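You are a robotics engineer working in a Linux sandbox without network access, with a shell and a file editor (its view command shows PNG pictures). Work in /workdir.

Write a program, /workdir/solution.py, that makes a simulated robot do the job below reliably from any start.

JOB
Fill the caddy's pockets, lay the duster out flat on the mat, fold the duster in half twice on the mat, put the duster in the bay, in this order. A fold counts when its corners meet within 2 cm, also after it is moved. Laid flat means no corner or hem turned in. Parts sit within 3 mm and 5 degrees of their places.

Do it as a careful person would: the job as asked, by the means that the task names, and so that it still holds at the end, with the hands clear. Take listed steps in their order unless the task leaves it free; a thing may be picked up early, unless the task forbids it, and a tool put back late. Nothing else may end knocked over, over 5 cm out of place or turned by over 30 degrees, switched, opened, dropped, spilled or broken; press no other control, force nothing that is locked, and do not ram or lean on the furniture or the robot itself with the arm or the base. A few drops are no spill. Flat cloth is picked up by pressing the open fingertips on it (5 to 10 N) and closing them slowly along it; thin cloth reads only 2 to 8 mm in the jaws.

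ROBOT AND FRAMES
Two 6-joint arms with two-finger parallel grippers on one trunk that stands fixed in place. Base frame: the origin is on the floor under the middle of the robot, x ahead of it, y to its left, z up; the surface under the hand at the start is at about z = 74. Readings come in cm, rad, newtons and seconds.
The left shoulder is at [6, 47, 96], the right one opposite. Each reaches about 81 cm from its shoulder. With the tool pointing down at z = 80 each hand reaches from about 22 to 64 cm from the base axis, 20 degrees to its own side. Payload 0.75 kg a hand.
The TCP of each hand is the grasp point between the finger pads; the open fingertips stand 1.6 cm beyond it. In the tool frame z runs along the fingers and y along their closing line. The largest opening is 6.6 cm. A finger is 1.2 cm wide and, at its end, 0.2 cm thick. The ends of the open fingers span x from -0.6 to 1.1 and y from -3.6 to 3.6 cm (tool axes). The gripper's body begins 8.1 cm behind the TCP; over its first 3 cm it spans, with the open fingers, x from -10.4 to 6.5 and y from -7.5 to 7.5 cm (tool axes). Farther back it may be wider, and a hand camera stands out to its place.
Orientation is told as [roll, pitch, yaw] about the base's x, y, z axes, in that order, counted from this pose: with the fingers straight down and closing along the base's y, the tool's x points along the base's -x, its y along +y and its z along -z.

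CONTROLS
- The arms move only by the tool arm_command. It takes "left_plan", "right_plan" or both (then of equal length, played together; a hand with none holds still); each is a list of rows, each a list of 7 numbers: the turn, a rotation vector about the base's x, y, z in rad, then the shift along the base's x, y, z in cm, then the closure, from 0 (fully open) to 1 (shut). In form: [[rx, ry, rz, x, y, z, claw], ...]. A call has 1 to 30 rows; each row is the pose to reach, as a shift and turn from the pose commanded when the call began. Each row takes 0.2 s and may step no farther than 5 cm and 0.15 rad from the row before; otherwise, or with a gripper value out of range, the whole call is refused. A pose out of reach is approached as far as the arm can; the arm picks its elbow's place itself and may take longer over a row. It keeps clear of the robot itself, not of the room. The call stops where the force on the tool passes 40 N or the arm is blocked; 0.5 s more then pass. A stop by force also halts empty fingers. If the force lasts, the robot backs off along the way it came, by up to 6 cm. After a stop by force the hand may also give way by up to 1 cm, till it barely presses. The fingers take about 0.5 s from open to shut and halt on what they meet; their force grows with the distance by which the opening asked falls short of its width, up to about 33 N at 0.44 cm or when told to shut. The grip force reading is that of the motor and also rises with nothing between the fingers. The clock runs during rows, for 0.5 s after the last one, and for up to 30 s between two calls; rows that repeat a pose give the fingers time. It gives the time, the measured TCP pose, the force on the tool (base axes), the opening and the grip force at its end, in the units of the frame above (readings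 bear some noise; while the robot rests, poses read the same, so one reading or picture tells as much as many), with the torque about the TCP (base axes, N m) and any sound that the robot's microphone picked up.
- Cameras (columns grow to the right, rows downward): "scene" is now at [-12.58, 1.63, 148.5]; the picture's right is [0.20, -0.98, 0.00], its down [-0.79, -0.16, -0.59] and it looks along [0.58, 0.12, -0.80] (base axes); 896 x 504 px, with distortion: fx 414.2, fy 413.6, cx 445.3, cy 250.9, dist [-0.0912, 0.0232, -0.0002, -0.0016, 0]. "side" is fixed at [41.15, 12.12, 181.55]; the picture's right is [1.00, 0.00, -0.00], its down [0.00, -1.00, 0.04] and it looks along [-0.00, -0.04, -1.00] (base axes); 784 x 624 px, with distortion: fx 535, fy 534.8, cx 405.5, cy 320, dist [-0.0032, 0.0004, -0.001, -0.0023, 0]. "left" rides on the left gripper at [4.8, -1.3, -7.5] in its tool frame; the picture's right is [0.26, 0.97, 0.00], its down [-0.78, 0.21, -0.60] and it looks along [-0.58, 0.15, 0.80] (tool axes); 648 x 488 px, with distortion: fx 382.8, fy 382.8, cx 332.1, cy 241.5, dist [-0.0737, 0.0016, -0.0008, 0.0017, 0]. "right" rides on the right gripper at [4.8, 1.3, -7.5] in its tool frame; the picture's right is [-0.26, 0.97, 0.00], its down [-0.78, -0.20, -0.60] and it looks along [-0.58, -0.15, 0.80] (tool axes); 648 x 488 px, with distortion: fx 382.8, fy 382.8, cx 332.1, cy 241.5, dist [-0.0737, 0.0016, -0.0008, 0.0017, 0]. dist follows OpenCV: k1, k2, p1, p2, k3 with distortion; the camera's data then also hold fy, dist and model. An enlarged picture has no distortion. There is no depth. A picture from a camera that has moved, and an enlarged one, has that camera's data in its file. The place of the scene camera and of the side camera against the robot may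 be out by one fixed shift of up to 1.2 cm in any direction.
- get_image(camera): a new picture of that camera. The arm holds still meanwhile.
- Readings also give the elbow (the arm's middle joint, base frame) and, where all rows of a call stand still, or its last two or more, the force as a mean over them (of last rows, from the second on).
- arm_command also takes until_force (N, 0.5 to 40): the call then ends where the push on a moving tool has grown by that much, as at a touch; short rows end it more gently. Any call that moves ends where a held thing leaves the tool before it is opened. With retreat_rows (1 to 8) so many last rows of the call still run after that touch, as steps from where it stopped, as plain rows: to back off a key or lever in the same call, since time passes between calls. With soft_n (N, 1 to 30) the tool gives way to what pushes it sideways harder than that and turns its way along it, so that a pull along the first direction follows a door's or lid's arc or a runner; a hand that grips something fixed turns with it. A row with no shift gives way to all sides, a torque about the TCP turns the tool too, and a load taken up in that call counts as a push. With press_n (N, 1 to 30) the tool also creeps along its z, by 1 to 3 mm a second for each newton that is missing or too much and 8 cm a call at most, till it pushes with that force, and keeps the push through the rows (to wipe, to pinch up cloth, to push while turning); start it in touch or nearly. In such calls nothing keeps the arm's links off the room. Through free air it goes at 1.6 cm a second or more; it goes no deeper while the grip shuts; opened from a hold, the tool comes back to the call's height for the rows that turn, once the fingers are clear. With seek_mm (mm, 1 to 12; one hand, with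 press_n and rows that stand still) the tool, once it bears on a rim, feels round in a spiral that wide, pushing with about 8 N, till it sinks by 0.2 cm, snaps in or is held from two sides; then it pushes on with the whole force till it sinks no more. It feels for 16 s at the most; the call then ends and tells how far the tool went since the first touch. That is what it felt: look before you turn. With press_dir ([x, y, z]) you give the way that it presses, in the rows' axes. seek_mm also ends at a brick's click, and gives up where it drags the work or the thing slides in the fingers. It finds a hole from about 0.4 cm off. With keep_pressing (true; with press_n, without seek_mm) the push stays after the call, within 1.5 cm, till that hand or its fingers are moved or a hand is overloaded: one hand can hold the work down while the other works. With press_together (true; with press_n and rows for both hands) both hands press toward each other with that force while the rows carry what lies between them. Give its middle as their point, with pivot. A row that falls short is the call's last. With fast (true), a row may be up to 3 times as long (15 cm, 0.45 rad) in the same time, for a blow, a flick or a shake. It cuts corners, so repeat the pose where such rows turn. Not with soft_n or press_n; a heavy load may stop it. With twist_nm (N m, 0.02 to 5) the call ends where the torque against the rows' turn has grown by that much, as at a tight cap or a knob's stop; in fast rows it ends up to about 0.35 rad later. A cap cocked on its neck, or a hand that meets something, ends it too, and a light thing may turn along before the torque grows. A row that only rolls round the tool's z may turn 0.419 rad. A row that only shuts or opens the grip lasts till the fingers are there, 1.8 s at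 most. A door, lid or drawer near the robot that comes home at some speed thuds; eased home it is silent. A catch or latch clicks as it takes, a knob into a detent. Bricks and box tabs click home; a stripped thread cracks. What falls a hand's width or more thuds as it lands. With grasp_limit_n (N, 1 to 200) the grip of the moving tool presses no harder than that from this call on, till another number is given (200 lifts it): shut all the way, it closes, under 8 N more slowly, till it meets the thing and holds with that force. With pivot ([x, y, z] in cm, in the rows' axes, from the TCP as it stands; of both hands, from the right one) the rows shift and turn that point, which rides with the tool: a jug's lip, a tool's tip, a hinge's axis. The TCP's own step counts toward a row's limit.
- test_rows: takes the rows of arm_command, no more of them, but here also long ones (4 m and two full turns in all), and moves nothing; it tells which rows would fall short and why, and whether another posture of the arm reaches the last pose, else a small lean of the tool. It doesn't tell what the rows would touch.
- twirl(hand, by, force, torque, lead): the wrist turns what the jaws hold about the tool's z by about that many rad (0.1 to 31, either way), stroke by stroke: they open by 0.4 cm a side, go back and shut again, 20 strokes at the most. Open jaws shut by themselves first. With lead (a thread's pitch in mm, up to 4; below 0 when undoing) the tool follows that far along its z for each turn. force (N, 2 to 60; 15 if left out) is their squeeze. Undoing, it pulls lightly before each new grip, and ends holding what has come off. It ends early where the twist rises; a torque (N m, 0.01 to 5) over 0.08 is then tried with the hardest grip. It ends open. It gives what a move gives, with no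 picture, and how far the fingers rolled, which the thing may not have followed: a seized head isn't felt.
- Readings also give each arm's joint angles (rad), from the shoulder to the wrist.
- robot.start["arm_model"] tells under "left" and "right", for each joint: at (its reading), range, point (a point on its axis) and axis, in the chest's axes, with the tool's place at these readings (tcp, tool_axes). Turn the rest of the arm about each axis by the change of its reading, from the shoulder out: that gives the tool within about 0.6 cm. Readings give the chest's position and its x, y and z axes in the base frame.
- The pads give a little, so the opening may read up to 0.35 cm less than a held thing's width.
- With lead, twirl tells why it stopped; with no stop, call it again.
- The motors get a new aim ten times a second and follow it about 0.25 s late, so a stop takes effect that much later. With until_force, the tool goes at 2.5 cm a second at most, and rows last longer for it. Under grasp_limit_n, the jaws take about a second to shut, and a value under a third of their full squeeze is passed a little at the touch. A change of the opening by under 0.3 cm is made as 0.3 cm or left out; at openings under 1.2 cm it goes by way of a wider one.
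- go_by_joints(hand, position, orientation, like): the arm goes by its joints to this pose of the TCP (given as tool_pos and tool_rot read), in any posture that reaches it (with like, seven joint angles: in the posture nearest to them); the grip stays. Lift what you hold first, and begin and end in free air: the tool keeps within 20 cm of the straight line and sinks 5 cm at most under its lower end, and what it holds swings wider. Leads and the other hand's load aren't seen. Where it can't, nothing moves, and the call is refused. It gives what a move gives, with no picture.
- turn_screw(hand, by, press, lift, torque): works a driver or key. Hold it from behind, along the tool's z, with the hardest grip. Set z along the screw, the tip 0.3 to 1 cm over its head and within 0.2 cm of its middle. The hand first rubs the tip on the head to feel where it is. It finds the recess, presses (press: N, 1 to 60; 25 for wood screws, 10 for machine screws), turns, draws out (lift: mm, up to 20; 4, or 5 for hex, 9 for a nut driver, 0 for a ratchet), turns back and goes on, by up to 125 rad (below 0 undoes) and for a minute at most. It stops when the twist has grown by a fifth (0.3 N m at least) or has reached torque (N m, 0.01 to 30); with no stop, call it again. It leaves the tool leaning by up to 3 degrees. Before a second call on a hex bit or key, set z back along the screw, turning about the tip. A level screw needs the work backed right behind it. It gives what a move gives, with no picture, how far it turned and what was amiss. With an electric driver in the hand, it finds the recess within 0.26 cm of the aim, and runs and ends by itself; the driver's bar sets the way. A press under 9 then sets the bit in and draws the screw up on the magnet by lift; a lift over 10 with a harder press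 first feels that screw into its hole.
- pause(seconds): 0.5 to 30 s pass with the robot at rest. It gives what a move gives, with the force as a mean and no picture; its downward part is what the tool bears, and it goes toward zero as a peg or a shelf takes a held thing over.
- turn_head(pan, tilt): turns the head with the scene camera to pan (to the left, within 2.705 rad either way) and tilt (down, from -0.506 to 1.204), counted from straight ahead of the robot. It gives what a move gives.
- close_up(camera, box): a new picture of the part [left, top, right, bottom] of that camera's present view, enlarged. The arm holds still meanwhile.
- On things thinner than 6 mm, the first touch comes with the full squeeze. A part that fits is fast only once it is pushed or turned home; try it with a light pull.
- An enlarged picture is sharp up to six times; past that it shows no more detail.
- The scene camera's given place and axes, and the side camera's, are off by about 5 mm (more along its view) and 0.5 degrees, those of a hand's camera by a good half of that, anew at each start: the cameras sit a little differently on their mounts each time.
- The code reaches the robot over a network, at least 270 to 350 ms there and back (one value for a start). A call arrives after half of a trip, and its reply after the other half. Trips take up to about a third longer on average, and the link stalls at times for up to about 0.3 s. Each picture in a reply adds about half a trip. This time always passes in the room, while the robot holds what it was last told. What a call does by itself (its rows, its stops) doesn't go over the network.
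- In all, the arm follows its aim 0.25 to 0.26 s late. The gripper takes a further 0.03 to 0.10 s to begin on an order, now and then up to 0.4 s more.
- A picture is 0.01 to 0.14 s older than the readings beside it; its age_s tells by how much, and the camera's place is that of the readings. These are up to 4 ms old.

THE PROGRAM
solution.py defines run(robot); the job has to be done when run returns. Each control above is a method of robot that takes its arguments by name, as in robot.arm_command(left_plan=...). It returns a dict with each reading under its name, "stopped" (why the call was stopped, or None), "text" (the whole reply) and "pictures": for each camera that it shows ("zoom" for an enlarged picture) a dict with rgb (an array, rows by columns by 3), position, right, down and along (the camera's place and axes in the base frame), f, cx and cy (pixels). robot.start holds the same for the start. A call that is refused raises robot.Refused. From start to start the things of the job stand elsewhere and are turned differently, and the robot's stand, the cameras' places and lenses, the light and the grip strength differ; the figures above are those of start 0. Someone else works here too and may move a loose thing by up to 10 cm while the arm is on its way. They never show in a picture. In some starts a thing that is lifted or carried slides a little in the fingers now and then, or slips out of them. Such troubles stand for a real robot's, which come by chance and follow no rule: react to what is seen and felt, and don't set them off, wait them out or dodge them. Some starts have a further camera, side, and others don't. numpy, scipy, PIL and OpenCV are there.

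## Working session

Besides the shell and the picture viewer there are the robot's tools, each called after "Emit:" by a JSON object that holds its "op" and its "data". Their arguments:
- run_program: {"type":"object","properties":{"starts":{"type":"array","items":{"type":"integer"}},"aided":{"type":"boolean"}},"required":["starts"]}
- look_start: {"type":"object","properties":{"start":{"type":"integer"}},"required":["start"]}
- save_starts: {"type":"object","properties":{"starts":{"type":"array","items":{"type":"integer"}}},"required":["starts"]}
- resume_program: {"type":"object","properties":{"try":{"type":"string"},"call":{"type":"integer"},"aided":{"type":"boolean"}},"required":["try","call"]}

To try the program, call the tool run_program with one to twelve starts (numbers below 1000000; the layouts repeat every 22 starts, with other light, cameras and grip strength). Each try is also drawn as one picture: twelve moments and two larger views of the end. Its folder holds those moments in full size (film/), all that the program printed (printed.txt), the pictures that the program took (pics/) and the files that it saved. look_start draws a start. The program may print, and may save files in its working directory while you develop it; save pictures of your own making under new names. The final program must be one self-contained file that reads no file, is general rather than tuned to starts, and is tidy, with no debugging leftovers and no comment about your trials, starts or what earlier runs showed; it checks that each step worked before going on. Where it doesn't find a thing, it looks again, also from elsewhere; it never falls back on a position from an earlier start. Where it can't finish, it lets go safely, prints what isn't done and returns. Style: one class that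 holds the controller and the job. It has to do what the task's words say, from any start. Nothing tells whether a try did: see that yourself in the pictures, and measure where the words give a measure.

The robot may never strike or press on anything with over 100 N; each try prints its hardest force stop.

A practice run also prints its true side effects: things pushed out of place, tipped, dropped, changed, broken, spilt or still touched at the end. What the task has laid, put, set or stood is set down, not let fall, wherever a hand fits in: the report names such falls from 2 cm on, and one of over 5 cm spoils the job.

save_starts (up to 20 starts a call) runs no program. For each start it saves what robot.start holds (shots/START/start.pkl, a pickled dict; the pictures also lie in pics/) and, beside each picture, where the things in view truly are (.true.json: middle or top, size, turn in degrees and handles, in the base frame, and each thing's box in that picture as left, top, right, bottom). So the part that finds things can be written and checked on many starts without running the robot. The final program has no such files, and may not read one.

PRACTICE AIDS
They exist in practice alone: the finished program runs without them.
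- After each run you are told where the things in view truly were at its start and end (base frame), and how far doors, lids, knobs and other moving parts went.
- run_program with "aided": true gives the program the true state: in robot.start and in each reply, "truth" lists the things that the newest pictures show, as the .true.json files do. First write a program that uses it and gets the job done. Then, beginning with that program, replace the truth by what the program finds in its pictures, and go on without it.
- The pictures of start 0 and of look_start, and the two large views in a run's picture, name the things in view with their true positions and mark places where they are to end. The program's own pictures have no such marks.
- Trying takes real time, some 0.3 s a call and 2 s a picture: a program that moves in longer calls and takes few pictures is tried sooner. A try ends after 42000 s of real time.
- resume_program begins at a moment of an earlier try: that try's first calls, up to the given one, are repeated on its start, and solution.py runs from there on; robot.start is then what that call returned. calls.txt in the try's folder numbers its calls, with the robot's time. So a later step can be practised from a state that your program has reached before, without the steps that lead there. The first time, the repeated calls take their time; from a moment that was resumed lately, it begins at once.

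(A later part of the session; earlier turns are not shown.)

View /workdir/v/s.png

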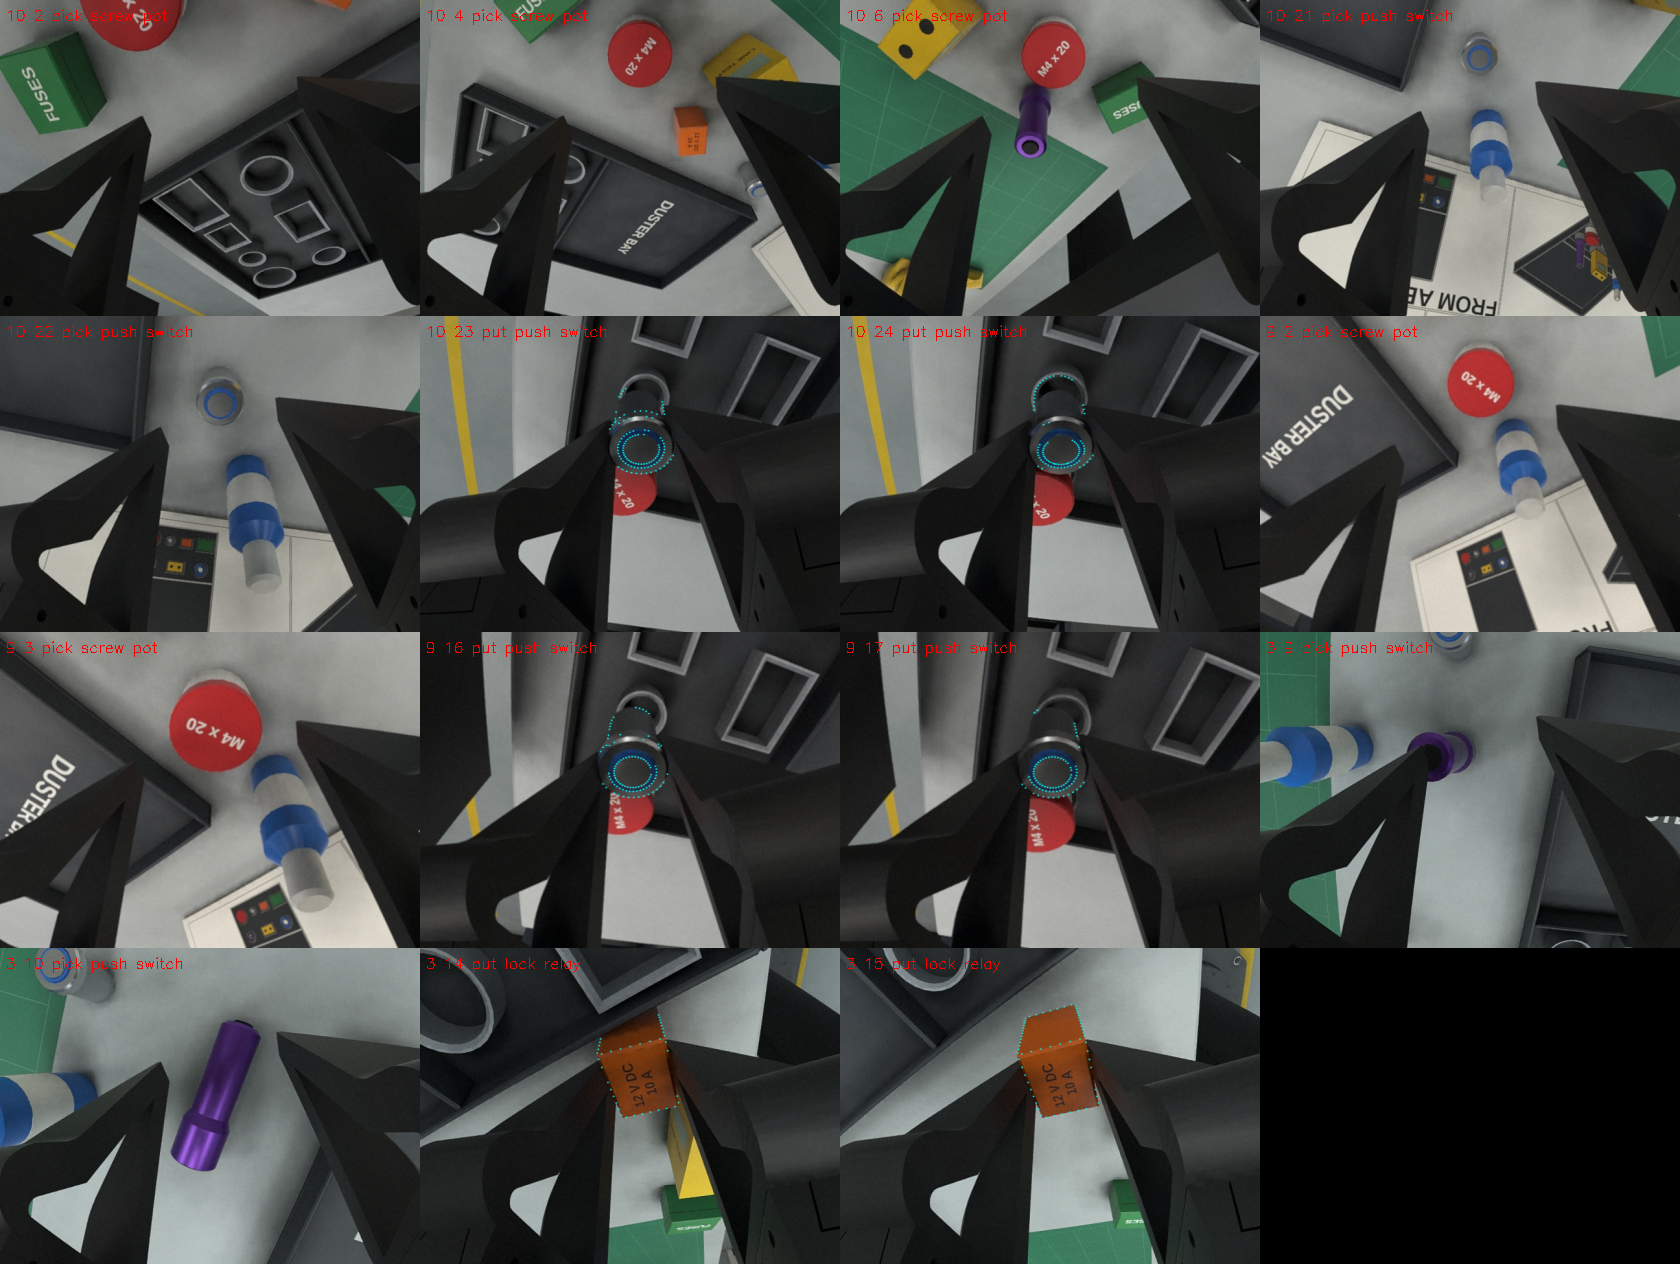

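```bash
cd /workdir; wc -l src/*.py dev/*.py; cat src/a_geom.py
```

```text
   379 src/a_geom.py
   125 src/b_cloth.py
   295 src/c_parts.py
   207 src/d_ctrl.py
   222 src/e_caddy.py
   308 src/f_duster.py
     3 dev/build.py
    40 dev/cl.py
   130 dev/cl2.py
    39 dev/cl3.py
    82 dev/dbg.py
  1536 dev/job.py
     7 dev/last.py
   111 dev/lib.py
    10 dev/multi.py
    22 dev/pa.py
     8 dev/pick.py
    27 dev/pv.py
    15 dev/sheet.py
    24 dev/states.py
    10 dev/t1.py
    10 dev/t10.py
     9 dev/t11.py
    13 dev/t12.py
    13 dev/t13.py
    12 dev/t14.py
    10 dev/t2.py
    19 dev/t3.py
     8 dev/t4.py
     8 dev/t5.py
     7 dev/t6.py
     5 dev/t7.py
    18 dev/t8.py
    16 dev/t9.py
    43 dev/tipdata.py
    77 dev/vis0.py
  3868 total
"""Fill the service caddy, then lay the duster flat, fold it twice and stow it in the bay.

Lengths are in cm and angles in rad. All places are told in a table frame: the base frame as the
scene camera sees it once that camera has been levelled on the cutting mat. Each arm is calibrated
into the same frame from its hand camera's pictures of the mat.
"""
from functools import lru_cache
from itertools import chain, permutations, product
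from operator import itemgetter
from types import SimpleNamespace as Bag

import cv2
import numpy as np
from scipy import ndimage
from scipy.optimize import least_squares
from scipy.spatial.distance import cdist
from scipy.spatial.transform import Rotation

LEFT, RIGHT = "left", "right"
SIDE = {LEFT: 1.0, RIGHT: -1.0}
UP = np.array([0.0, 0.0, 1.0])
TABLE = 74.0
DOWNWARD = np.diag([-1.0, 1.0, -1.0])
FULL_GAP = 6.59
TIP = np.array([0.3, 0.0, 1.65])
ROW_TIME = 0.2
MAT_HALF, MAT_CELL = 18.5, 37.0 / 8.5


# ---------------------------------------------------------------- geometry

def turn(vector):
    return cv2.Rodrigues(np.asarray(vector, float))[0]


def turn_of(matrix):
    return Rotation.from_matrix(matrix).as_rotvec()


def about_y(angle):
    c, s = np.cos(angle), np.sin(angle)
    return np.array([[c, 0, s], [0, 1, 0], [-s, 0, c]])


def about_z(angle):
    c, s = np.cos(angle), np.sin(angle)
    return np.array([[c, -s, 0], [s, c, 0], [0, 0, 1]])


def wrap(angle, period=2 * np.pi):
    return (angle + period / 2) % period - period / 2


def norm(vectors):
    return np.linalg.norm(vectors, axis=-1)


def unit(vectors):
    vectors = np.asarray(vectors, float)
    return vectors / np.maximum(norm(vectors), 1e-9)[..., None]


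def heading(vector):
    return float(np.arctan2(vector[1], vector[0]))


def toward(angle):
    return np.array([np.cos(angle), np.sin(angle)])


def across(vectors):
    """The plane vectors turned a quarter to the left."""
    vectors = np.asarray(vectors, float)
    return np.stack([-vectors[..., 1], vectors[..., 0]], -1)


def at_height(points, height):
    """The plane points raised to this height over the table."""
    points = np.asarray(points, float)[..., :2]
    return np.concatenate([points, np.broadcast_to(TABLE + height, points.shape[:-1])[..., None]], -1)


def square(centre, half, yaw=0.0):
    """Corners of a rectangle, counter-clockwise from the one at +x, +y."""
    return np.asarray(centre)[:2] + (np.array([[1, 1], [-1, 1], [-1, -1], [1, -1]]) * half) @ about_z(yaw)[:2, :2].T


def tool_axes(yaw, lean=0.0):
    """A tool that faces yaw, closes level and across it, and leans its fingers forward."""
    return about_z(yaw) @ about_y(np.pi - lean)


# ---------------------------------------------------------------- kinematics

def arm_shape(model, chest, side):
    """Link lengths of an arm, with room for the errors that the calibration finds."""
    point, tcp = np.array(model["point"]), np.array(model["tcp"])
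    upper = point[3] - point[1]
    slope = np.arctan2(upper[:2] @ toward(-side * model["at"][0]), upper[2])
    return Bag(side=side, shoulder=point[1] + chest, upper=norm(upper), crank=slope - model["at"][1],
               fore=norm(point[5] - point[3]), hand=norm(tcp - point[5]),
               limits=np.delete(np.array(model["range"]), 2, 0), errors=np.zeros(15))


def forward(arm, q):
    swing, elbow = about_z(-arm.side * q[0]), q[1] + q[2]
    axes = swing @ about_y(elbow) @ about_z(-arm.side * q[3]) @ about_y(q[4]) @ about_z(-arm.side * q[5])
    wrist = (arm.upper * about_y(q[1] + arm.crank) + arm.fore * about_y(elbow))[:, 2]
    return arm.shoulder + swing @ wrist + arm.hand * axes[:, 2], axes


def inverse(arm, place, axes):
    """Joint angles with the elbow up and the wrist bent down; a stretched arm if out of reach."""
    wrist = place - arm.hand * axes[:, 2] - arm.shoulder
    span = min(norm(wrist), arm.upper + arm.fore - 1e-3)
    slope = np.arctan2(norm(wrist[:2]), wrist[2])
    up = np.arccos(np.clip((arm.upper ** 2 + span ** 2 - arm.fore ** 2) / (2 * arm.upper * span), -1, 1))
    down = np.arccos(np.clip((arm.fore ** 2 + span ** 2 - arm.upper ** 2) / (2 * arm.fore * span), -1, 1))
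    rest = (about_z(heading(wrist)) @ about_y(slope + down)).T @ axes
    return np.array([-arm.side * heading(wrist), slope - up - arm.crank, up + down + arm.crank,
                     -arm.side * np.arctan2(rest[1, 2], rest[0, 2]), np.arccos(np.clip(rest[2, 2], -1, 1)),
                     -arm.side * np.arctan2(rest[2, 1], -rest[2, 0])])


def true_pose(arm, place, axes, errors=None):
    """Where the tool really is when the motors read this pose."""
    errors = arm.errors if errors is None else errors
    place, axes = forward(arm, inverse(arm, place, axes) + errors[:6])
    return place + errors[6:9], axes


def motor_pose(arm, place, axes):
    """What the motors must read for the tool to be really at this pose."""
    return forward(arm, inverse(arm, place - arm.errors[6:9], axes) - arm.errors[:6])


def reaches(arm, place, axes, spare=1.2):
    """Whether the arm takes this pose clear of its limits and of a straight wrist."""
    place = place - arm.errors[6:9]
    if norm(place - arm.hand * axes[:, 2] - arm.shoulder) > arm.upper + arm.fore - spare:
        return False
    q = inverse(arm, place, axes) - arm.errors[:6]
    inside = np.all(q > arm.limits[:, 0] + 0.12) and np.all(q < arm.limits[:, 1] - [0.12, 0.06, 0.12, 0.12, 0.12, 0.12])
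    return bool(inside and q[4] > 0.25 and abs(q[3]) < 1.9)


def rows_between(arms, starts, ends, stride, twist, least):
    """Even steps from one (place, axes, gap) of each hand to another, none longer than given.

    The tools go straight, and turn the way that their joints can follow.
    """
    angles = {hand: [inverse(arms[hand], *pose[:2]) for pose in (starts[hand], ends[hand])] for hand in starts}

    def between(hand, part):
        (place, _, gap), (q, end_q) = starts[hand], angles[hand]
        return (place + part * (ends[hand][0] - place), forward(arms[hand], q + part * (end_q - q))[1],
                gap + part * (ends[hand][2] - gap))

    count = least
    for hand in starts:
        axes = [between(hand, part)[1] for part in np.linspace(0, 1, 7)]
        swing = 6 * max(norm(turn_of(after @ before.T)) for before, after in zip(axes, axes[1:]))
        count = max(count, norm(ends[hand][0] - starts[hand][0]) / stride, swing / twist)
    count = int(np.ceil(count - 1e-6))
    return [{hand: between(hand, part) for hand in starts} for part in np.arange(1, count + 1) / count]


@lru_cache(None)
def hull_of(gap):
    """Points on the gripper's outside in the tool frame; the first eight are the finger ends."""
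    points = []
    for z in (1.65, 0.8, *np.arange(0.0, -7.1, -1.0)):
        half, thick = min(0.6 + 0.27 * (1.7 - z), 2.4), min(0.25 + 0.52 * (1.7 - z), 4.0)
        points += [[0.3 + x, side * (gap / 2 + y), z] for x in np.linspace(-half, half, 2 if z > 0 else 4)
                   for side in (-1, 1) for y in np.linspace(0, thick, 2 if z > -2 else 3)]
    blocks = [((-2, -0.5, 1, 2.5), np.linspace(-7.5, 7.5, 11), (-8, -11)),
              ((3.7, 5.1, 6.5), np.linspace(-2.7, 2.7, 5), (-5.6, -7.1, -8.6)),
              (np.linspace(-12, -3.5, 7), np.linspace(-3, 3, 5), (-8, -11.5, -15)),
              ((-4, 0, 4), (-4, 0, 4), (-15, -20, -23))]
    return np.array(points + [[x, y, z] for xs, ys, zs in blocks for x in xs for y in ys for z in zs], float)


def body(place, axes, gap):
    return place + hull_of(gap) @ axes.T


def tip_offset(axes):
    """From the TCP to the point midway between the fingertips' lowest edges."""
    return axes @ (TIP + [0.6 * np.clip(-axes[2, 0] / 0.2, -1, 1), 0, 0])


def tip_pose(spot, axes):
    return spot - tip_offset(axes), axes


# ---------------------------------------------------------------- cameras

def view_of(picture):
    u, _, vt = np.linalg.svd(np.stack([picture["right"], picture["down"], picture["along"]], 1))
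    return Bag(rgb=picture["rgb"], axes=u @ vt, place=np.array(picture["position"], float),
               focal=np.array([picture["f"], picture.get("fy", picture["f"])], float),
               centre=np.array([picture["cx"], picture["cy"]], float),
               dist=np.array(picture.get("dist", np.zeros(5)), float), maps={})


def posed(view, place, axes):
    return Bag(**{**vars(view), "place": place, "axes": axes})


def nudged(view, change, pivot):
    """The view turned by change[:3] about the pivot, then shifted by change[3:]."""
    rotation = turn(change[:3])
    return posed(view, pivot + rotation @ (view.place - pivot) + change[3:], rotation @ view.axes)


def project(view, points):
    local = (np.asarray(points, float) - view.place) @ view.axes
    x, y = np.moveaxis(local[..., :2] / np.maximum(local[..., 2:], 1e-3), -1, 0)
    k1, k2, p1, p2, k3 = view.dist
    r2 = np.minimum(x * x + y * y, 2.5)
    gain = 1 + r2 * (k1 + r2 * (k2 + r2 * k3))
    bent = [x * gain + 2 * p1 * x * y + p2 * (r2 + 2 * x * x), y * gain + p1 * (r2 + 2 * y * y) + 2 * p2 * x * y]
    return np.stack(bent, -1) * view.focal + view.centre


def rays(view, pixels):
    plain = (np.asarray(pixels, float) - view.centre) / view.focal
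    if view.dist.any() and plain.size:
        plain = cv2.undistortPoints(plain.reshape(-1, 1, 2), np.eye(3), view.dist).reshape(plain.shape)
    return np.concatenate([plain, np.ones(plain.shape[:-1] + (1,))], -1) @ view.axes.T


def on_level(view, pixels, height=0.0):
    """Where the pixels' rays meet the level plane at this height over the table."""
    ray = rays(view, pixels)
    return view.place + ray * ((TABLE + height - view.place[2]) / np.minimum(ray[..., 2], -0.02))[..., None]


def in_picture(view, pixels, margin=3):
    size = np.array(view.rgb.shape[1::-1])
    return np.all((pixels > margin) & (pixels < size - 1 - margin), -1)


def sample(image, pixels, outside=np.nan):
    flat = np.asarray(pixels, np.float32).reshape(-1, 2)
    grid = np.concatenate([flat, np.zeros((1000 - len(flat) % 1000, 2), np.float32)]).reshape(-1, 1000, 2)
    values = cv2.remap(image.astype(np.float32, copy=False), grid, None, cv2.INTER_LINEAR,
                       borderMode=cv2.BORDER_CONSTANT, borderValue=(outside,) * 4)
    return values.reshape((-1,) + image.shape[2:])[:len(flat)].reshape(np.shape(pixels)[:-1] + image.shape[2:])


def colours(view):
    """Smoothed colour, hue (degrees), saturation and value of a view, and its plainest masks."""
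    if not view.maps:
        smooth = cv2.GaussianBlur(view.rgb.astype(np.float32), (0, 0), 0.8)
        hue, sat, val = cv2.split(cv2.cvtColor(smooth, cv2.COLOR_RGB2HSV))
        view.maps.update(smooth=smooth, hue=hue, sat=sat, val=val,
                         green=(hue > 115) & (hue < 180) & (sat > 0.3) & (val > 35),
                         pale=(sat < 0.2) & (val > 95))
    return Bag(**view.maps)


def peak_offsets(score, steps, least, weight=1.0):
    """For each row of scores, the place of its best peak between the steps, and whether it has one."""
    score = np.nan_to_num(score)
    peaks = (score == ndimage.maximum_filter1d(score, 3, 1)) & (score > least)
    rating = (score * weight * peaks)[:, 1:-1]
    best = rating.argmax(1) + 1
    before, top, after = (score[np.arange(len(best)), best + k] for k in (-1, 0, 1))
    shift = 0.5 * (before - after) / np.minimum(before - 2 * top + after, -1e-6)
    return steps[best] + np.clip(shift, -1, 1) * (steps[1] - steps[0]), rating.max(1) > 0


def profiles(view, image, points, tangents, steps):
    """Cuts through the image across model edges: their pixels, normals (to the left) and values."""
    pixels = project(view, points)
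    along = unit(project(view, points + 0.05 * tangents) - pixels)
    normals = -across(along)
    cuts = pixels[:, None] + steps[None, :, None] * normals[:, None]
    return pixels, normals, np.mean([sample(image, cuts + k * along[:, None]) for k in (-1.5, 0, 1.5)], 0)


def misfit(view, match):
    return np.sum((project(view, match.points) - match.pixels) * match.normals, -1)


# ---------------------------------------------------------------- the mat

def mat_lines(mat):
    """Points on the mat's grid lines and on its rim, their tangents, and which lie on the grid."""
    run = np.arange(-17.0, 17.1, 0.85)
    free = run[np.abs(wrap(run, MAT_CELL)) > 0.4]
    lines = [(k * MAT_CELL, free, side) for k in range(-4, 5) for side in (0, 1)]
    lines += [(MAT_HALF, run, side) for side in range(4)]
    points, tangents, grid = [], [], []
    for offset, stops, side in lines:
        out = toward(mat.yaw + side * np.pi / 2)
        points.append(at_height(mat.centre + offset * out - stops[:, None] * across(out), 0.0))
        tangents.append(np.tile(np.r_[-across(out), 0], (len(stops), 1)))
        grid.append(np.full(len(stops), offset < MAT_HALF))
    return np.vstack(points), np.vstack(tangents), np.concatenate(grid)


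def match_mat(view, mat, reach):
    points, tangents, grid = mat_lines(mat)
    seen = in_picture(view, project(view, points)) & ((points - view.place) @ view.axes[:, 2] > 3)
    maps, steps = colours(view), np.arange(-reach - 3, reach + 3.1, 0.5)
    pixels, normals, cut = profiles(view, np.dstack([maps.smooth[..., 0], maps.green]),
                                    points[seen], tangents[seen], steps)
    red, green = cut[..., 0], cut[..., 1]
    inner, middle, outer = red[:, :-12], red[:, 6:-6], red[:, 12:]
    line = (middle - (inner + outer) / 2) * (middle > np.maximum(inner, outer)) * (green[:, 12:] > 0.9)
    rim = (red[:, 8:-4] - red[:, 4:-8]) / 4 * (green[:, 12:] < 0.1)
    offsets, good = peak_offsets(np.where(grid[seen, None], line, rim) * (green[:, :-12] > 0.9), steps[6:-6], 3.5)
    return Bag(points=points[seen][good], normals=normals[good],
               pixels=(pixels + offsets[:, None] * normals)[good])


def mat_votes(view, stride):
    """Sparse pixels that show mat (+1) or bare table (-1)."""
    maps = colours(view)
    green = cv2.morphologyEx(maps.green.astype(np.uint8), cv2.MORPH_OPEN, np.ones((5, 5), np.uint8))
    votes = (green * 1.0 - maps.pale)[::stride, ::stride]
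    rows, columns = np.nonzero(votes)
    return np.stack([columns, rows], -1) * float(stride), votes[rows, columns]


def mat_overlap(spots, votes, centre, yaw, softness):
    local = (spots[:, :2] - centre) @ about_z(yaw)[:2, :2]
    wrong = np.minimum((MAT_HALF - np.abs(local).max(1)) * votes, 0)
    return np.sqrt(np.log1p((wrong / softness) ** 2))


def find_mat(view):
    """The mat's centre and yaw as this view shows them, or None."""
    pixels, votes = mat_votes(view, 3)
    spots = on_level(view, pixels)
    near = norm(spots[:, :2]) < 110
    if np.sum(votes[near] > 0) < 150:
        return None
    guess = np.r_[np.median(spots[near & (votes > 0), :2], 0), 0.0]
    near &= norm(spots[:, :2] - guess[:2]) < 36
    fits = []
    for guess[2] in (-0.5, 0.0, 0.5):
        fit = least_squares(lambda a: mat_overlap(spots[near], votes[near], a[:2], a[2], 2.0), guess)
        fits.append(least_squares(lambda a: mat_overlap(spots[near], votes[near], a[:2], a[2], 0.4), fit.x))
    best = min(fits, key=lambda fit: fit.cost).x
    return Bag(centre=best[:2], yaw=wrap(best[2], np.pi / 2))


def align_to_mat(view, mat, pivot, rough):
    """The view moved till it agrees with the mat, with the edge matches that bear it out, or None."""
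    if rough:
        pixels, votes = mat_votes(view, 8)
        change = np.zeros(6)
        for softness in (1.0, 0.3):
            change = least_squares(lambda a: np.r_[
                mat_overlap(on_level(nudged(view, a, pivot), pixels), votes, mat.centre, mat.yaw, softness),
                a[:3] / 0.03, a[3:] / 0.2], change, max_nfev=25).x
        view = nudged(view, change, pivot)
    for reach in (13, 6, 3):
        match = match_mat(view, mat, reach)
        if len(match.points) < 80:
            return None
        fit = least_squares(lambda a: np.r_[misfit(nudged(view, a, pivot), match), 3 * a[:3], 0.1 * a[3:]],
                            np.zeros(6), loss="cauchy", f_scale=reach / 6)
        view = nudged(view, fit.x, pivot)
    good = np.abs(misfit(view, match)) < 0.7
    if good.mean() < 0.7 or good.sum() < 80:
        return None
    return view, Bag(**{key: value[good] for key, value in vars(match).items()})


def hand_view(arm, shot, errors=None):
    """A hand camera's picture with the place that the camera really had."""
    errors = arm.errors if errors is None else errors
    place, axes = true_pose(arm, *shot.reading, errors)
    mount = shot.reading[1].T @ (shot.view.place - shot.reading[0]) + errors[9:12]
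    return posed(shot.view, place + axes @ mount, axes @ turn(errors[12:]) @ shot.reading[1].T @ shot.view.axes)
```

```bash
cd /workdir; cat src/c_parts.py
```

```text
# ---------------------------------------------------------------- the caddy and its parts

# Hue and its tolerance, then the ranges of saturation and of value.
PAINTS = {"red": (0, 10, 0.45, 1, 40, 255), "orange": (21, 10, 0.5, 1, 50, 255), "yellow": (46, 10, 0.5, 1, 50, 255),
          "green": (128, 13, 0.3, 1, 25, 255), "blue": (215, 16, 0.3, 1, 40, 255), "purple": (270, 22, 0.25, 1, 15, 255),
          "white": (0, 180, 0, 0.22, 85, 255), "steel": (0, 180, 0, 0.25, 45, 255), "black": (0, 180, 0, 1, 0, 70)}
CADDY_HALF, CADDY_WALL, CADDY_HEIGHT = np.array([16.77, 10.63]), 0.3, 2.4
DIVIDER, FLOOR, RIM, RIM_WIDTH = -2.9, 0.4, 2.0, 0.38


def perimeter(half, step):
    """Points round a circle of one half width or a rectangle of two, counter-clockwise."""
    if len(half) == 1:
        return half[0] * toward(np.linspace(0, 2 * np.pi, 40, endpoint=False)).T
    corners = square([0, 0], half)
    return np.vstack([np.linspace(a, b, int(norm(b - a) / step), endpoint=False)
                      for a, b in zip(corners, np.roll(corners, -1, 0))])


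def make_part(name, half, pocket, grip, key, *levels):
    """An upright body as a mesh. Levels are (height, half width, paint from there on), from the foot up."""
    levels = [(0, 0, levels[0][2]), *levels, (levels[-1][0], 0, None)]
    rings, paints = [], []
    for low, high in zip(levels, levels[1:]):
        count = int(np.ceil(norm(np.subtract(high[:2], low[:2])) / 0.3))
        rings += list(np.linspace(low[:2], high[:2], count, endpoint=False))
        paints += [PAINTS[low[2]]] * count
    rings, section = np.array(rings + [levels[-1][:2]]), perimeter(half, 0.3) / half[0]
    grid = np.dstack([rings[:, 1, None, None] * section, np.tile(rings[:, :1], len(section))])
    ahead = np.roll(grid, -1, 1)
    normals = unit(np.cross(ahead[1:] - grid[:-1], grid[1:] - ahead[:-1]))
    faces = np.arange(normals.size // 3).reshape(normals.shape[:2])
    part = Bag(name=name, half=np.array(half), foot=np.array(half) * levels[1][1] / half[0], height=rings[-1, 0], pocket=np.array(pocket), grip=grip, key=PAINTS[key],
               rings=rings, normals=normals.reshape(-1, 3), paints=np.repeat(paints, len(section), 0) * 1.0,
               middles=(grid[1:] + grid[:-1] + ahead[1:] + ahead[:-1]).reshape(-1, 3) / 4)
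    starts, ends = (np.vstack([a.reshape(-1, 3), b.reshape(-1, 3)]) for a, b in ((grid[1:-1], grid[:-1]), (ahead[1:-1], grid[1:])))
    part.sides = np.stack([np.r_[faces[1:].ravel(), np.roll(faces, 1, 1).ravel()], np.r_[faces[:-1].ravel(), faces.ravel()]], 1)
    part.points, part.tangents = (starts + ends) / 2, unit(ends - starts)
    left, right = part.sides.T
    part.convex = np.sum(np.cross(part.normals[left], part.normals[right]) * part.tangents, 1) > 1e-3
    part.painted = np.any(part.paints[left] != part.paints[right], 1)
    part.creased = np.sum(part.normals[left] * part.normals[right], 1) < 0.5
    return part


def make_box(name, half, height, pocket, grip, paint):
    return make_part(name, half, pocket, grip, paint, (0, half[0], paint), (height, half[0], paint))


# In the leaflet's order, each with its pocket in the caddy's frame and the height of the fingertips on it.
PARTS = [
    make_part("screw pot", [2.15], [-12.85, -7.4], 2.1, "red",
              (0, 2.05, "white"), (2.9, 2.05, "red"), (2.9, 2.15, "red"), (4.05, 2.15, "red")),
    make_part("push switch", [1.25], [-12.85, -2.4], 2.0, "blue", (0, 1.05, "steel"), (3.0, 1.05, "steel"),
              (3.0, 1.25, "steel"), (3.4, 1.25, "steel"), (3.55, 0.83, "blue"), (3.55, 0.65, "steel"), (3.6, 0.6, "steel")),
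    make_box("lock relay", [1.15, 1.45], 3.8, [-12.85, 2.1], 2.0, "orange"),
    make_box("fuse case", [1.6, 2.3], 3.6, [-12.85, 7.4], 2.0, "green"),
    make_part("torch", [1.35], [-6.3, -6.8], 4.6, "purple", (0, 1.35, "purple"), (2.1, 1.35, "purple"),
              (2.7, 1.1, "purple"), (7.3, 1.1, "purple"), (7.45, 0.6, "black"), (7.6, 0.58, "black")),
    make_box("line tester", [1.3, 2.1], 6.8, [-6.3, 0.0], 4.2, "yellow"),
    make_part("lens cleaner", [1.6], [-6.3, 6.8], 4.4, "blue", (0, 1.6, "blue"), (2.3, 1.6, "white"), (5.2, 1.6, "blue"),
              (6.6, 1.6, "blue"), (7.4, 0.9, "white"), (9.6, 0.9, "white"))]


def has_paint(rgb, paint):
    flat = np.nan_to_num(rgb, nan=-1).astype(np.float32).reshape(-1, 1, 3)
    hue, sat, val = np.moveaxis(cv2.cvtColor(flat, cv2.COLOR_RGB2HSV).reshape(rgb.shape), -1, 0)
    middle, spread, least_sat, most_sat, least_val, most_val = np.moveaxis(paint, -1, 0)
    return ((np.abs(wrap(hue - middle, 360)) <= spread) & (sat >= least_sat) & (sat <= most_sat)
            & (val >= least_val) & (val <= most_val))


def placed(pose, points):
    return pose[0] + np.asarray(points) @ pose[1].T


def within(pose, points):
    return (np.asarray(points) - pose[0]) @ pose[1]


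def joined(first, second):
    return placed(first, second[0]), first[1] @ second[1]


def undone(pose):
    return -pose[0] @ pose[1], pose[1].T


def block_distance(points, half, height):
    """How far points lie outside an upright cylinder or box that stands on the origin."""
    flat = norm(points[..., :2])[..., None] if len(half) == 1 else np.abs(points[..., :2])
    out = np.concatenate([flat - half, np.abs(points[..., 2:] - height / 2) - height / 2], -1)
    return norm(np.maximum(out, 0)) + np.minimum(out.max(-1), 0)


def is_hidden(part, points, eye):
    """Which points, in the part's frame, the part itself hides from the eye."""
    steps = points + np.arange(0.4, 6, 0.4)[:, None, None] * unit(eye - points)
    scale = np.interp(steps[..., 2], *part.rings[part.rings[:, 0] > 0].T) / part.half[0]
    flat = norm(steps[..., :2])[..., None] if len(part.half) == 1 else np.abs(steps[..., :2])
    return np.any(np.all(flat < scale[..., None] * part.half - 0.1, -1) & (np.abs(steps[..., 2] / part.height - 0.5) < 0.48), 0)


def match_part(view, part, pose, reach):
    """Edges in the picture, with the right paint beside them, near those that the part would show."""
    eye = within(pose, view.place)
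    facing = np.sum(part.normals * unit(eye - part.middles), 1)[part.sides]
    front = facing > 0
    shown = np.where(front.all(1), part.painted | part.creased, front.any(1) & part.convex)
    shown[shown] = ~is_hidden(part, part.points[shown], eye)
    count = int(shown.sum())
    shown[shown] = in_picture(view, project(view, placed(pose, part.points[shown])))
    if shown.sum() < 10:
        return None
    steps = np.arange(-int(reach) - 2.0, int(reach) + 2.1)
    pixels, normals, cut = profiles(view, colours(view).smooth, placed(pose, part.points[shown]),
                                    part.tangents[shown] @ pose[1].T, steps)
    contrast = norm(cut[:, 3:-1] - cut[:, 1:-3]) / (norm(cut[:, 2:-2]) + 60)
    paints, facing = part.paints[part.sides[shown]], facing[shown]
    paints[..., 2] *= np.clip(2 * facing, 0.35, 1)
    telling = (facing > 0.25) | (facing == facing.max(1, keepdims=True))
    weight = np.exp(-(steps[2:-2] / reach) ** 2)
    for side, beside in enumerate((cut[:, 4:], cut[:, :-4])):
        own, other = (has_paint(beside, paints[:, k, None]) for k in (side, 1 - side))
        weight = weight * np.where(telling[:, side, None], own, 1 - 0.7 * other * (facing[:, side, None] < 0))
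    offsets, good = peak_offsets(contrast, steps[2:-2], 0.04, weight)
    return Bag(points=part.points[shown][good], normals=normals[good], pixels=(pixels + offsets[:, None] * normals)[good],
               count=count)


def match_caddy(view, pose, reach):
    """Edges in the picture near the pockets' bright rims and the dark tray's outline."""
    loops = [(part.pocket + perimeter(part.foot + RIM_WIDTH, 0.3), RIM, 1) for part in PARTS]
    loops.append((perimeter(CADDY_HALF, 0.5), CADDY_HEIGHT, -1))
    points = np.vstack([at_height((loop + np.roll(loop, -1, 0)) / 2, height - TABLE) for loop, height, _ in loops])
    tangents = np.vstack([at_height(unit(np.roll(loop, -1, 0) - loop), -TABLE) for loop, _, _ in loops])
    sign = np.concatenate([np.full(len(loop), sign) for loop, _, sign in loops])
    shown = (sign > 0) | (np.sum(np.cross(tangents, UP) * (within(pose, view.place) - points), 1) < -0.5)
    shown &= in_picture(view, project(view, placed(pose, points))) & ((placed(pose, points) - view.place) @ view.axes[:, 2] > 3)
    if shown.sum() < 10:
        return None
    steps = np.arange(-int(reach) - 2.0, int(reach) + 2.1)
    pixels, normals, cut = profiles(view, colours(view).smooth, placed(pose, points[shown]), tangents[shown] @ pose[1].T, steps)
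    light, grey = cut.mean(2), np.ptp(cut, axis=2) < 0.25 * cut.max(2)
    contrast = sign[shown, None] * (light[:, 3:-1] - light[:, 1:-3]) / (light[:, 2:-2] + 30)
    offsets, good = peak_offsets(contrast, steps[2:-2], 0.1, np.exp(-(steps[2:-2] / reach) ** 2) * (grey[:, 4:] & grey[:, :-4]))
    return Bag(points=points[shown][good], normals=normals[good], pixels=(pixels + offsets[:, None] * normals)[good],
               count=int(shown.sum()))


def fit_pose(views, matcher, pose, middle, doubt, reaches, frame=np.eye(3)):
    """The pose that brings a model's edges onto the pictures', and the share of them that then fit.

    The doubt tells how freely it may turn about its middle and shift, along the axes of the frame.
    """
    def changed(change):
        axes = turn(frame @ change[:3]) @ pose[1]
        return placed(pose, middle) + frame @ change[3:] - axes @ middle, axes

    def misses(change):
        return np.concatenate([np.sum((project(view, placed(changed(change), match.points)) - match.pixels) * match.normals, 1)
                               for view, match in matches])

    change = np.zeros(6)
    for reach in reaches:
        scales = [view.focal[0] / norm(placed(pose, middle) - view.place) for view in views]
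        matches = [(view, matcher(view, changed(change), max(reach * scale, 3))) for view, scale in zip(views, scales)]
        matches = [(view, match) for view, match in matches if match]
        if sum(len(match.points) for _, match in matches) < 12:
            return pose, 0.0
        slack = max(reach * min(scales) / 5, 0.7)
        for _ in range(6):
            now = misses(change)
            slopes = np.stack([misses(change + 1e-4 * step) - now for step in np.eye(6)], 1) / 1e-4
            weights = 1 / (slack ** 2 + now ** 2) / 4
            change = change - np.linalg.solve(slopes.T * weights @ slopes + np.diag(1 / doubt ** 2),
                                              slopes.T @ (weights * now) + change / doubt ** 2)
    return changed(change), np.sum(np.abs(misses(change)) < max(0.05 * min(scales), 1)) / sum(match.count for _, match in matches)


def paint_share(view, part, pose):
    """How much of the part's visible surface has its own paint in the picture."""
    shown = np.sum(part.normals * unit(within(pose, view.place) - part.middles), 1) > 0.33
    pixels = project(view, placed(pose, part.middles))
    shown &= in_picture(view, pixels)
    if shown.sum() < 20:
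        return 0.0
    return float(has_paint(sample(colours(view).smooth, pixels[shown]), part.paints[shown]).mean())


RESTING = np.array([1e-3, 1e-3, 1.0, 2.0, 2.0, 0.02])


def fit_part(views, part, pose, doubt=RESTING, reaches=(1.0, 0.5, 0.25, 0.1), frame=np.eye(3)):
    pose, share = fit_pose(views, lambda view, *rest: match_part(view, part, *rest), pose, part.height / 2 * UP, doubt, reaches, frame)
    return Bag(pose=pose, quality=share * np.mean([paint_share(view, part, pose) for view in views]) ** 0.5)


def fit_caddy(view, pose, reaches=(0.6, 0.3, 0.1)):
    pose, share = fit_pose([view], match_caddy, pose, np.array([-9.0, 0, 0]), RESTING, reaches)
    return Bag(pose=pose, quality=share)


def find_caddy(view, mat):
    """The largest dark patch on the bench beside the mat, fitted as the caddy."""
    grid = np.moveaxis(np.mgrid[-32:24:0.5, -85:-10:0.5], 0, -1) + mat.centre
    seen = sample(colours(view).smooth, project(view, at_height(grid, 1.2)), 255)
    dark = ndimage.binary_fill_holes((seen.max(2) < 105) & (np.ptp(seen, axis=2) < 25) & (grid[..., 0] > 21))
    best = Bag(pose=None, quality=0.0)
    guesses = []
    for yaw in mat.yaw + np.arange(-0.6, 0.61, 0.05):
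        local = np.abs(np.moveaxis(np.mgrid[-24:24.1:0.5, -24:24.1:0.5], 0, -1) @ about_z(yaw)[:2, :2]) - CADDY_HALF
        score = cv2.filter2D(dark * 1.0, -1, np.select([local.max(2) < 0, local.max(2) < 2.5], [1.0, -1.0]), borderType=cv2.BORDER_CONSTANT)
        guesses.append((score.max(), yaw, grid.reshape(-1, 2)[score.argmax()]))
    for _, yaw, centre in sorted(guesses, key=lambda guess: -guess[0])[:3]:
        best = max(best, fit_caddy(view, (at_height(centre, 0.0), about_z(yaw)), (1.5, 0.8, 0.4, 0.1)), key=lambda fit: fit.quality)
    return best


def attitudes(part, fallen):
    """Poses about the part's middle in which it may rest on a level top."""
    round_one = len(part.half) == 1
    if not fallen:
        tilts, yaws = [np.eye(3)], np.arange(1 if round_one else 4) * np.pi / 4
    else:
        tilts = [about_y(np.pi / 2) @ about_z(roll) for roll in ([0] if round_one else [0, np.pi / 2])]
        yaws = np.arange(8) * np.pi / (4 if round_one else 8)
    poses = []
    for axes in (about_z(yaw) @ tilt for tilt in tilts for yaw in yaws):
        offset = -axes @ (part.height / 2 * UP)
        poses.append((offset - (part.points @ axes.T + offset)[:, 2].min() * UP, axes))
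    return poses


def find_part(view, part, mat, fallen):
    """The best fit of the part, standing or fallen, to the patches of its key paint on the bench."""
    labels, count = ndimage.label(ndimage.binary_closing(has_paint(colours(view).smooth, np.array(part.key)), iterations=2))
    sizes = np.bincount(labels.ravel(), minlength=count + 1)[1:]
    keyed = part.middles[np.all(part.paints == part.key, 1), 2]
    best, tried = Bag(pose=None, quality=0.0), 0
    for label in np.argsort(-sizes)[:40]:
        pixel = np.array(ndimage.center_of_mass(labels == label + 1))[::-1]
        spot = on_level(view, pixel, keyed.mean())
        area = sizes[label] * (norm(spot - view.place) / view.focal[0]) ** 2
        if tried >= 10 or not (0.05 < area < 60 and 15 < spot[0] < mat.centre[0] + 28 and abs(spot[1] - mat.centre[1] + 25) < 60):
            continue
        tried += 1
        for offset, axes in attitudes(part, fallen):
            ups = np.arange(keyed.min(), keyed.max() + 0.1, 0.7)[:, None] * axes[:, 2]
            poses = [(on_level(view, pixel, offset[2] + up[2]) - up, axes) for up in ups]
            pose = max(poses, key=lambda pose: paint_share(view, part, pose))
            best = max(best, fit_part([view], part, pose, reaches=(1.5, 0.8, 0.4, 0.1)), key=lambda fit: fit.quality)
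    return best


def spins(part, count=None):
    """Turns about the part's own axis that leave it looking the same."""
    count = count or (24 if len(part.half) == 1 else 2)
    return [(np.zeros(3), about_z(2 * np.pi * k / count)) for k in range(count)]


def grips(part):
    """Poses of the tool in the part's frame, each with the width that it closes on."""
    for yaw, half in zip((np.pi / 2, 0.0), part.half):
        for lean in np.arange(-13, 14) * np.pi / 24:
            axes = tool_axes(yaw, lean)
            yield ((part.grip + 0.75) * UP - axes @ (TIP - 0.75 * UP), axes), 2 * half


def caddy_blocks(pose):
    """The caddy's floor, walls and pockets as blocks (pose, half widths, height)."""
    (deep, wide), thin = CADDY_HALF, CADDY_WALL / 2
    blocks = [([0, 0], CADDY_HALF, FLOOR)] + [(part.pocket, part.foot + RIM_WIDTH, RIM) for part in PARTS]
    blocks += [([x, 0], [thin, wide], CADDY_HEIGHT) for x in (thin - deep, DIVIDER, deep - thin)]
    blocks += [([0, y], [deep, thin], CADDY_HEIGHT) for y in (thin - wide, wide - thin)]
    return [((placed(pose, [*spot, 0]), pose[1]), np.array(half), height) for spot, half, height in blocks]


def clearance(points, blocks):
    """The least distance of the points from the blocks, counted up to 4."""
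    middle, least = points.mean(0), 4.0
    spread = norm(points - middle).max()
    for pose, half, height in blocks:
        if block_distance(within(pose, middle), half, height) < spread + least:
            least = min(least, block_distance(within(pose, points), half, height).min())
    return least


def mismatch(part, pose, wanted):
    """How far the part's foot is from where it is wanted, and by what angle it is turned."""
    tilt = np.arccos(np.clip(pose[1][:, 2] @ wanted[1][:, 2], -1, 1))
    yaw = abs(wrap(heading(wanted[1].T @ pose[1][:, 0]), np.pi)) if len(part.half) > 1 else 0.0
    return float(norm(pose[0] - wanted[0])), float(max(tilt, yaw))
```

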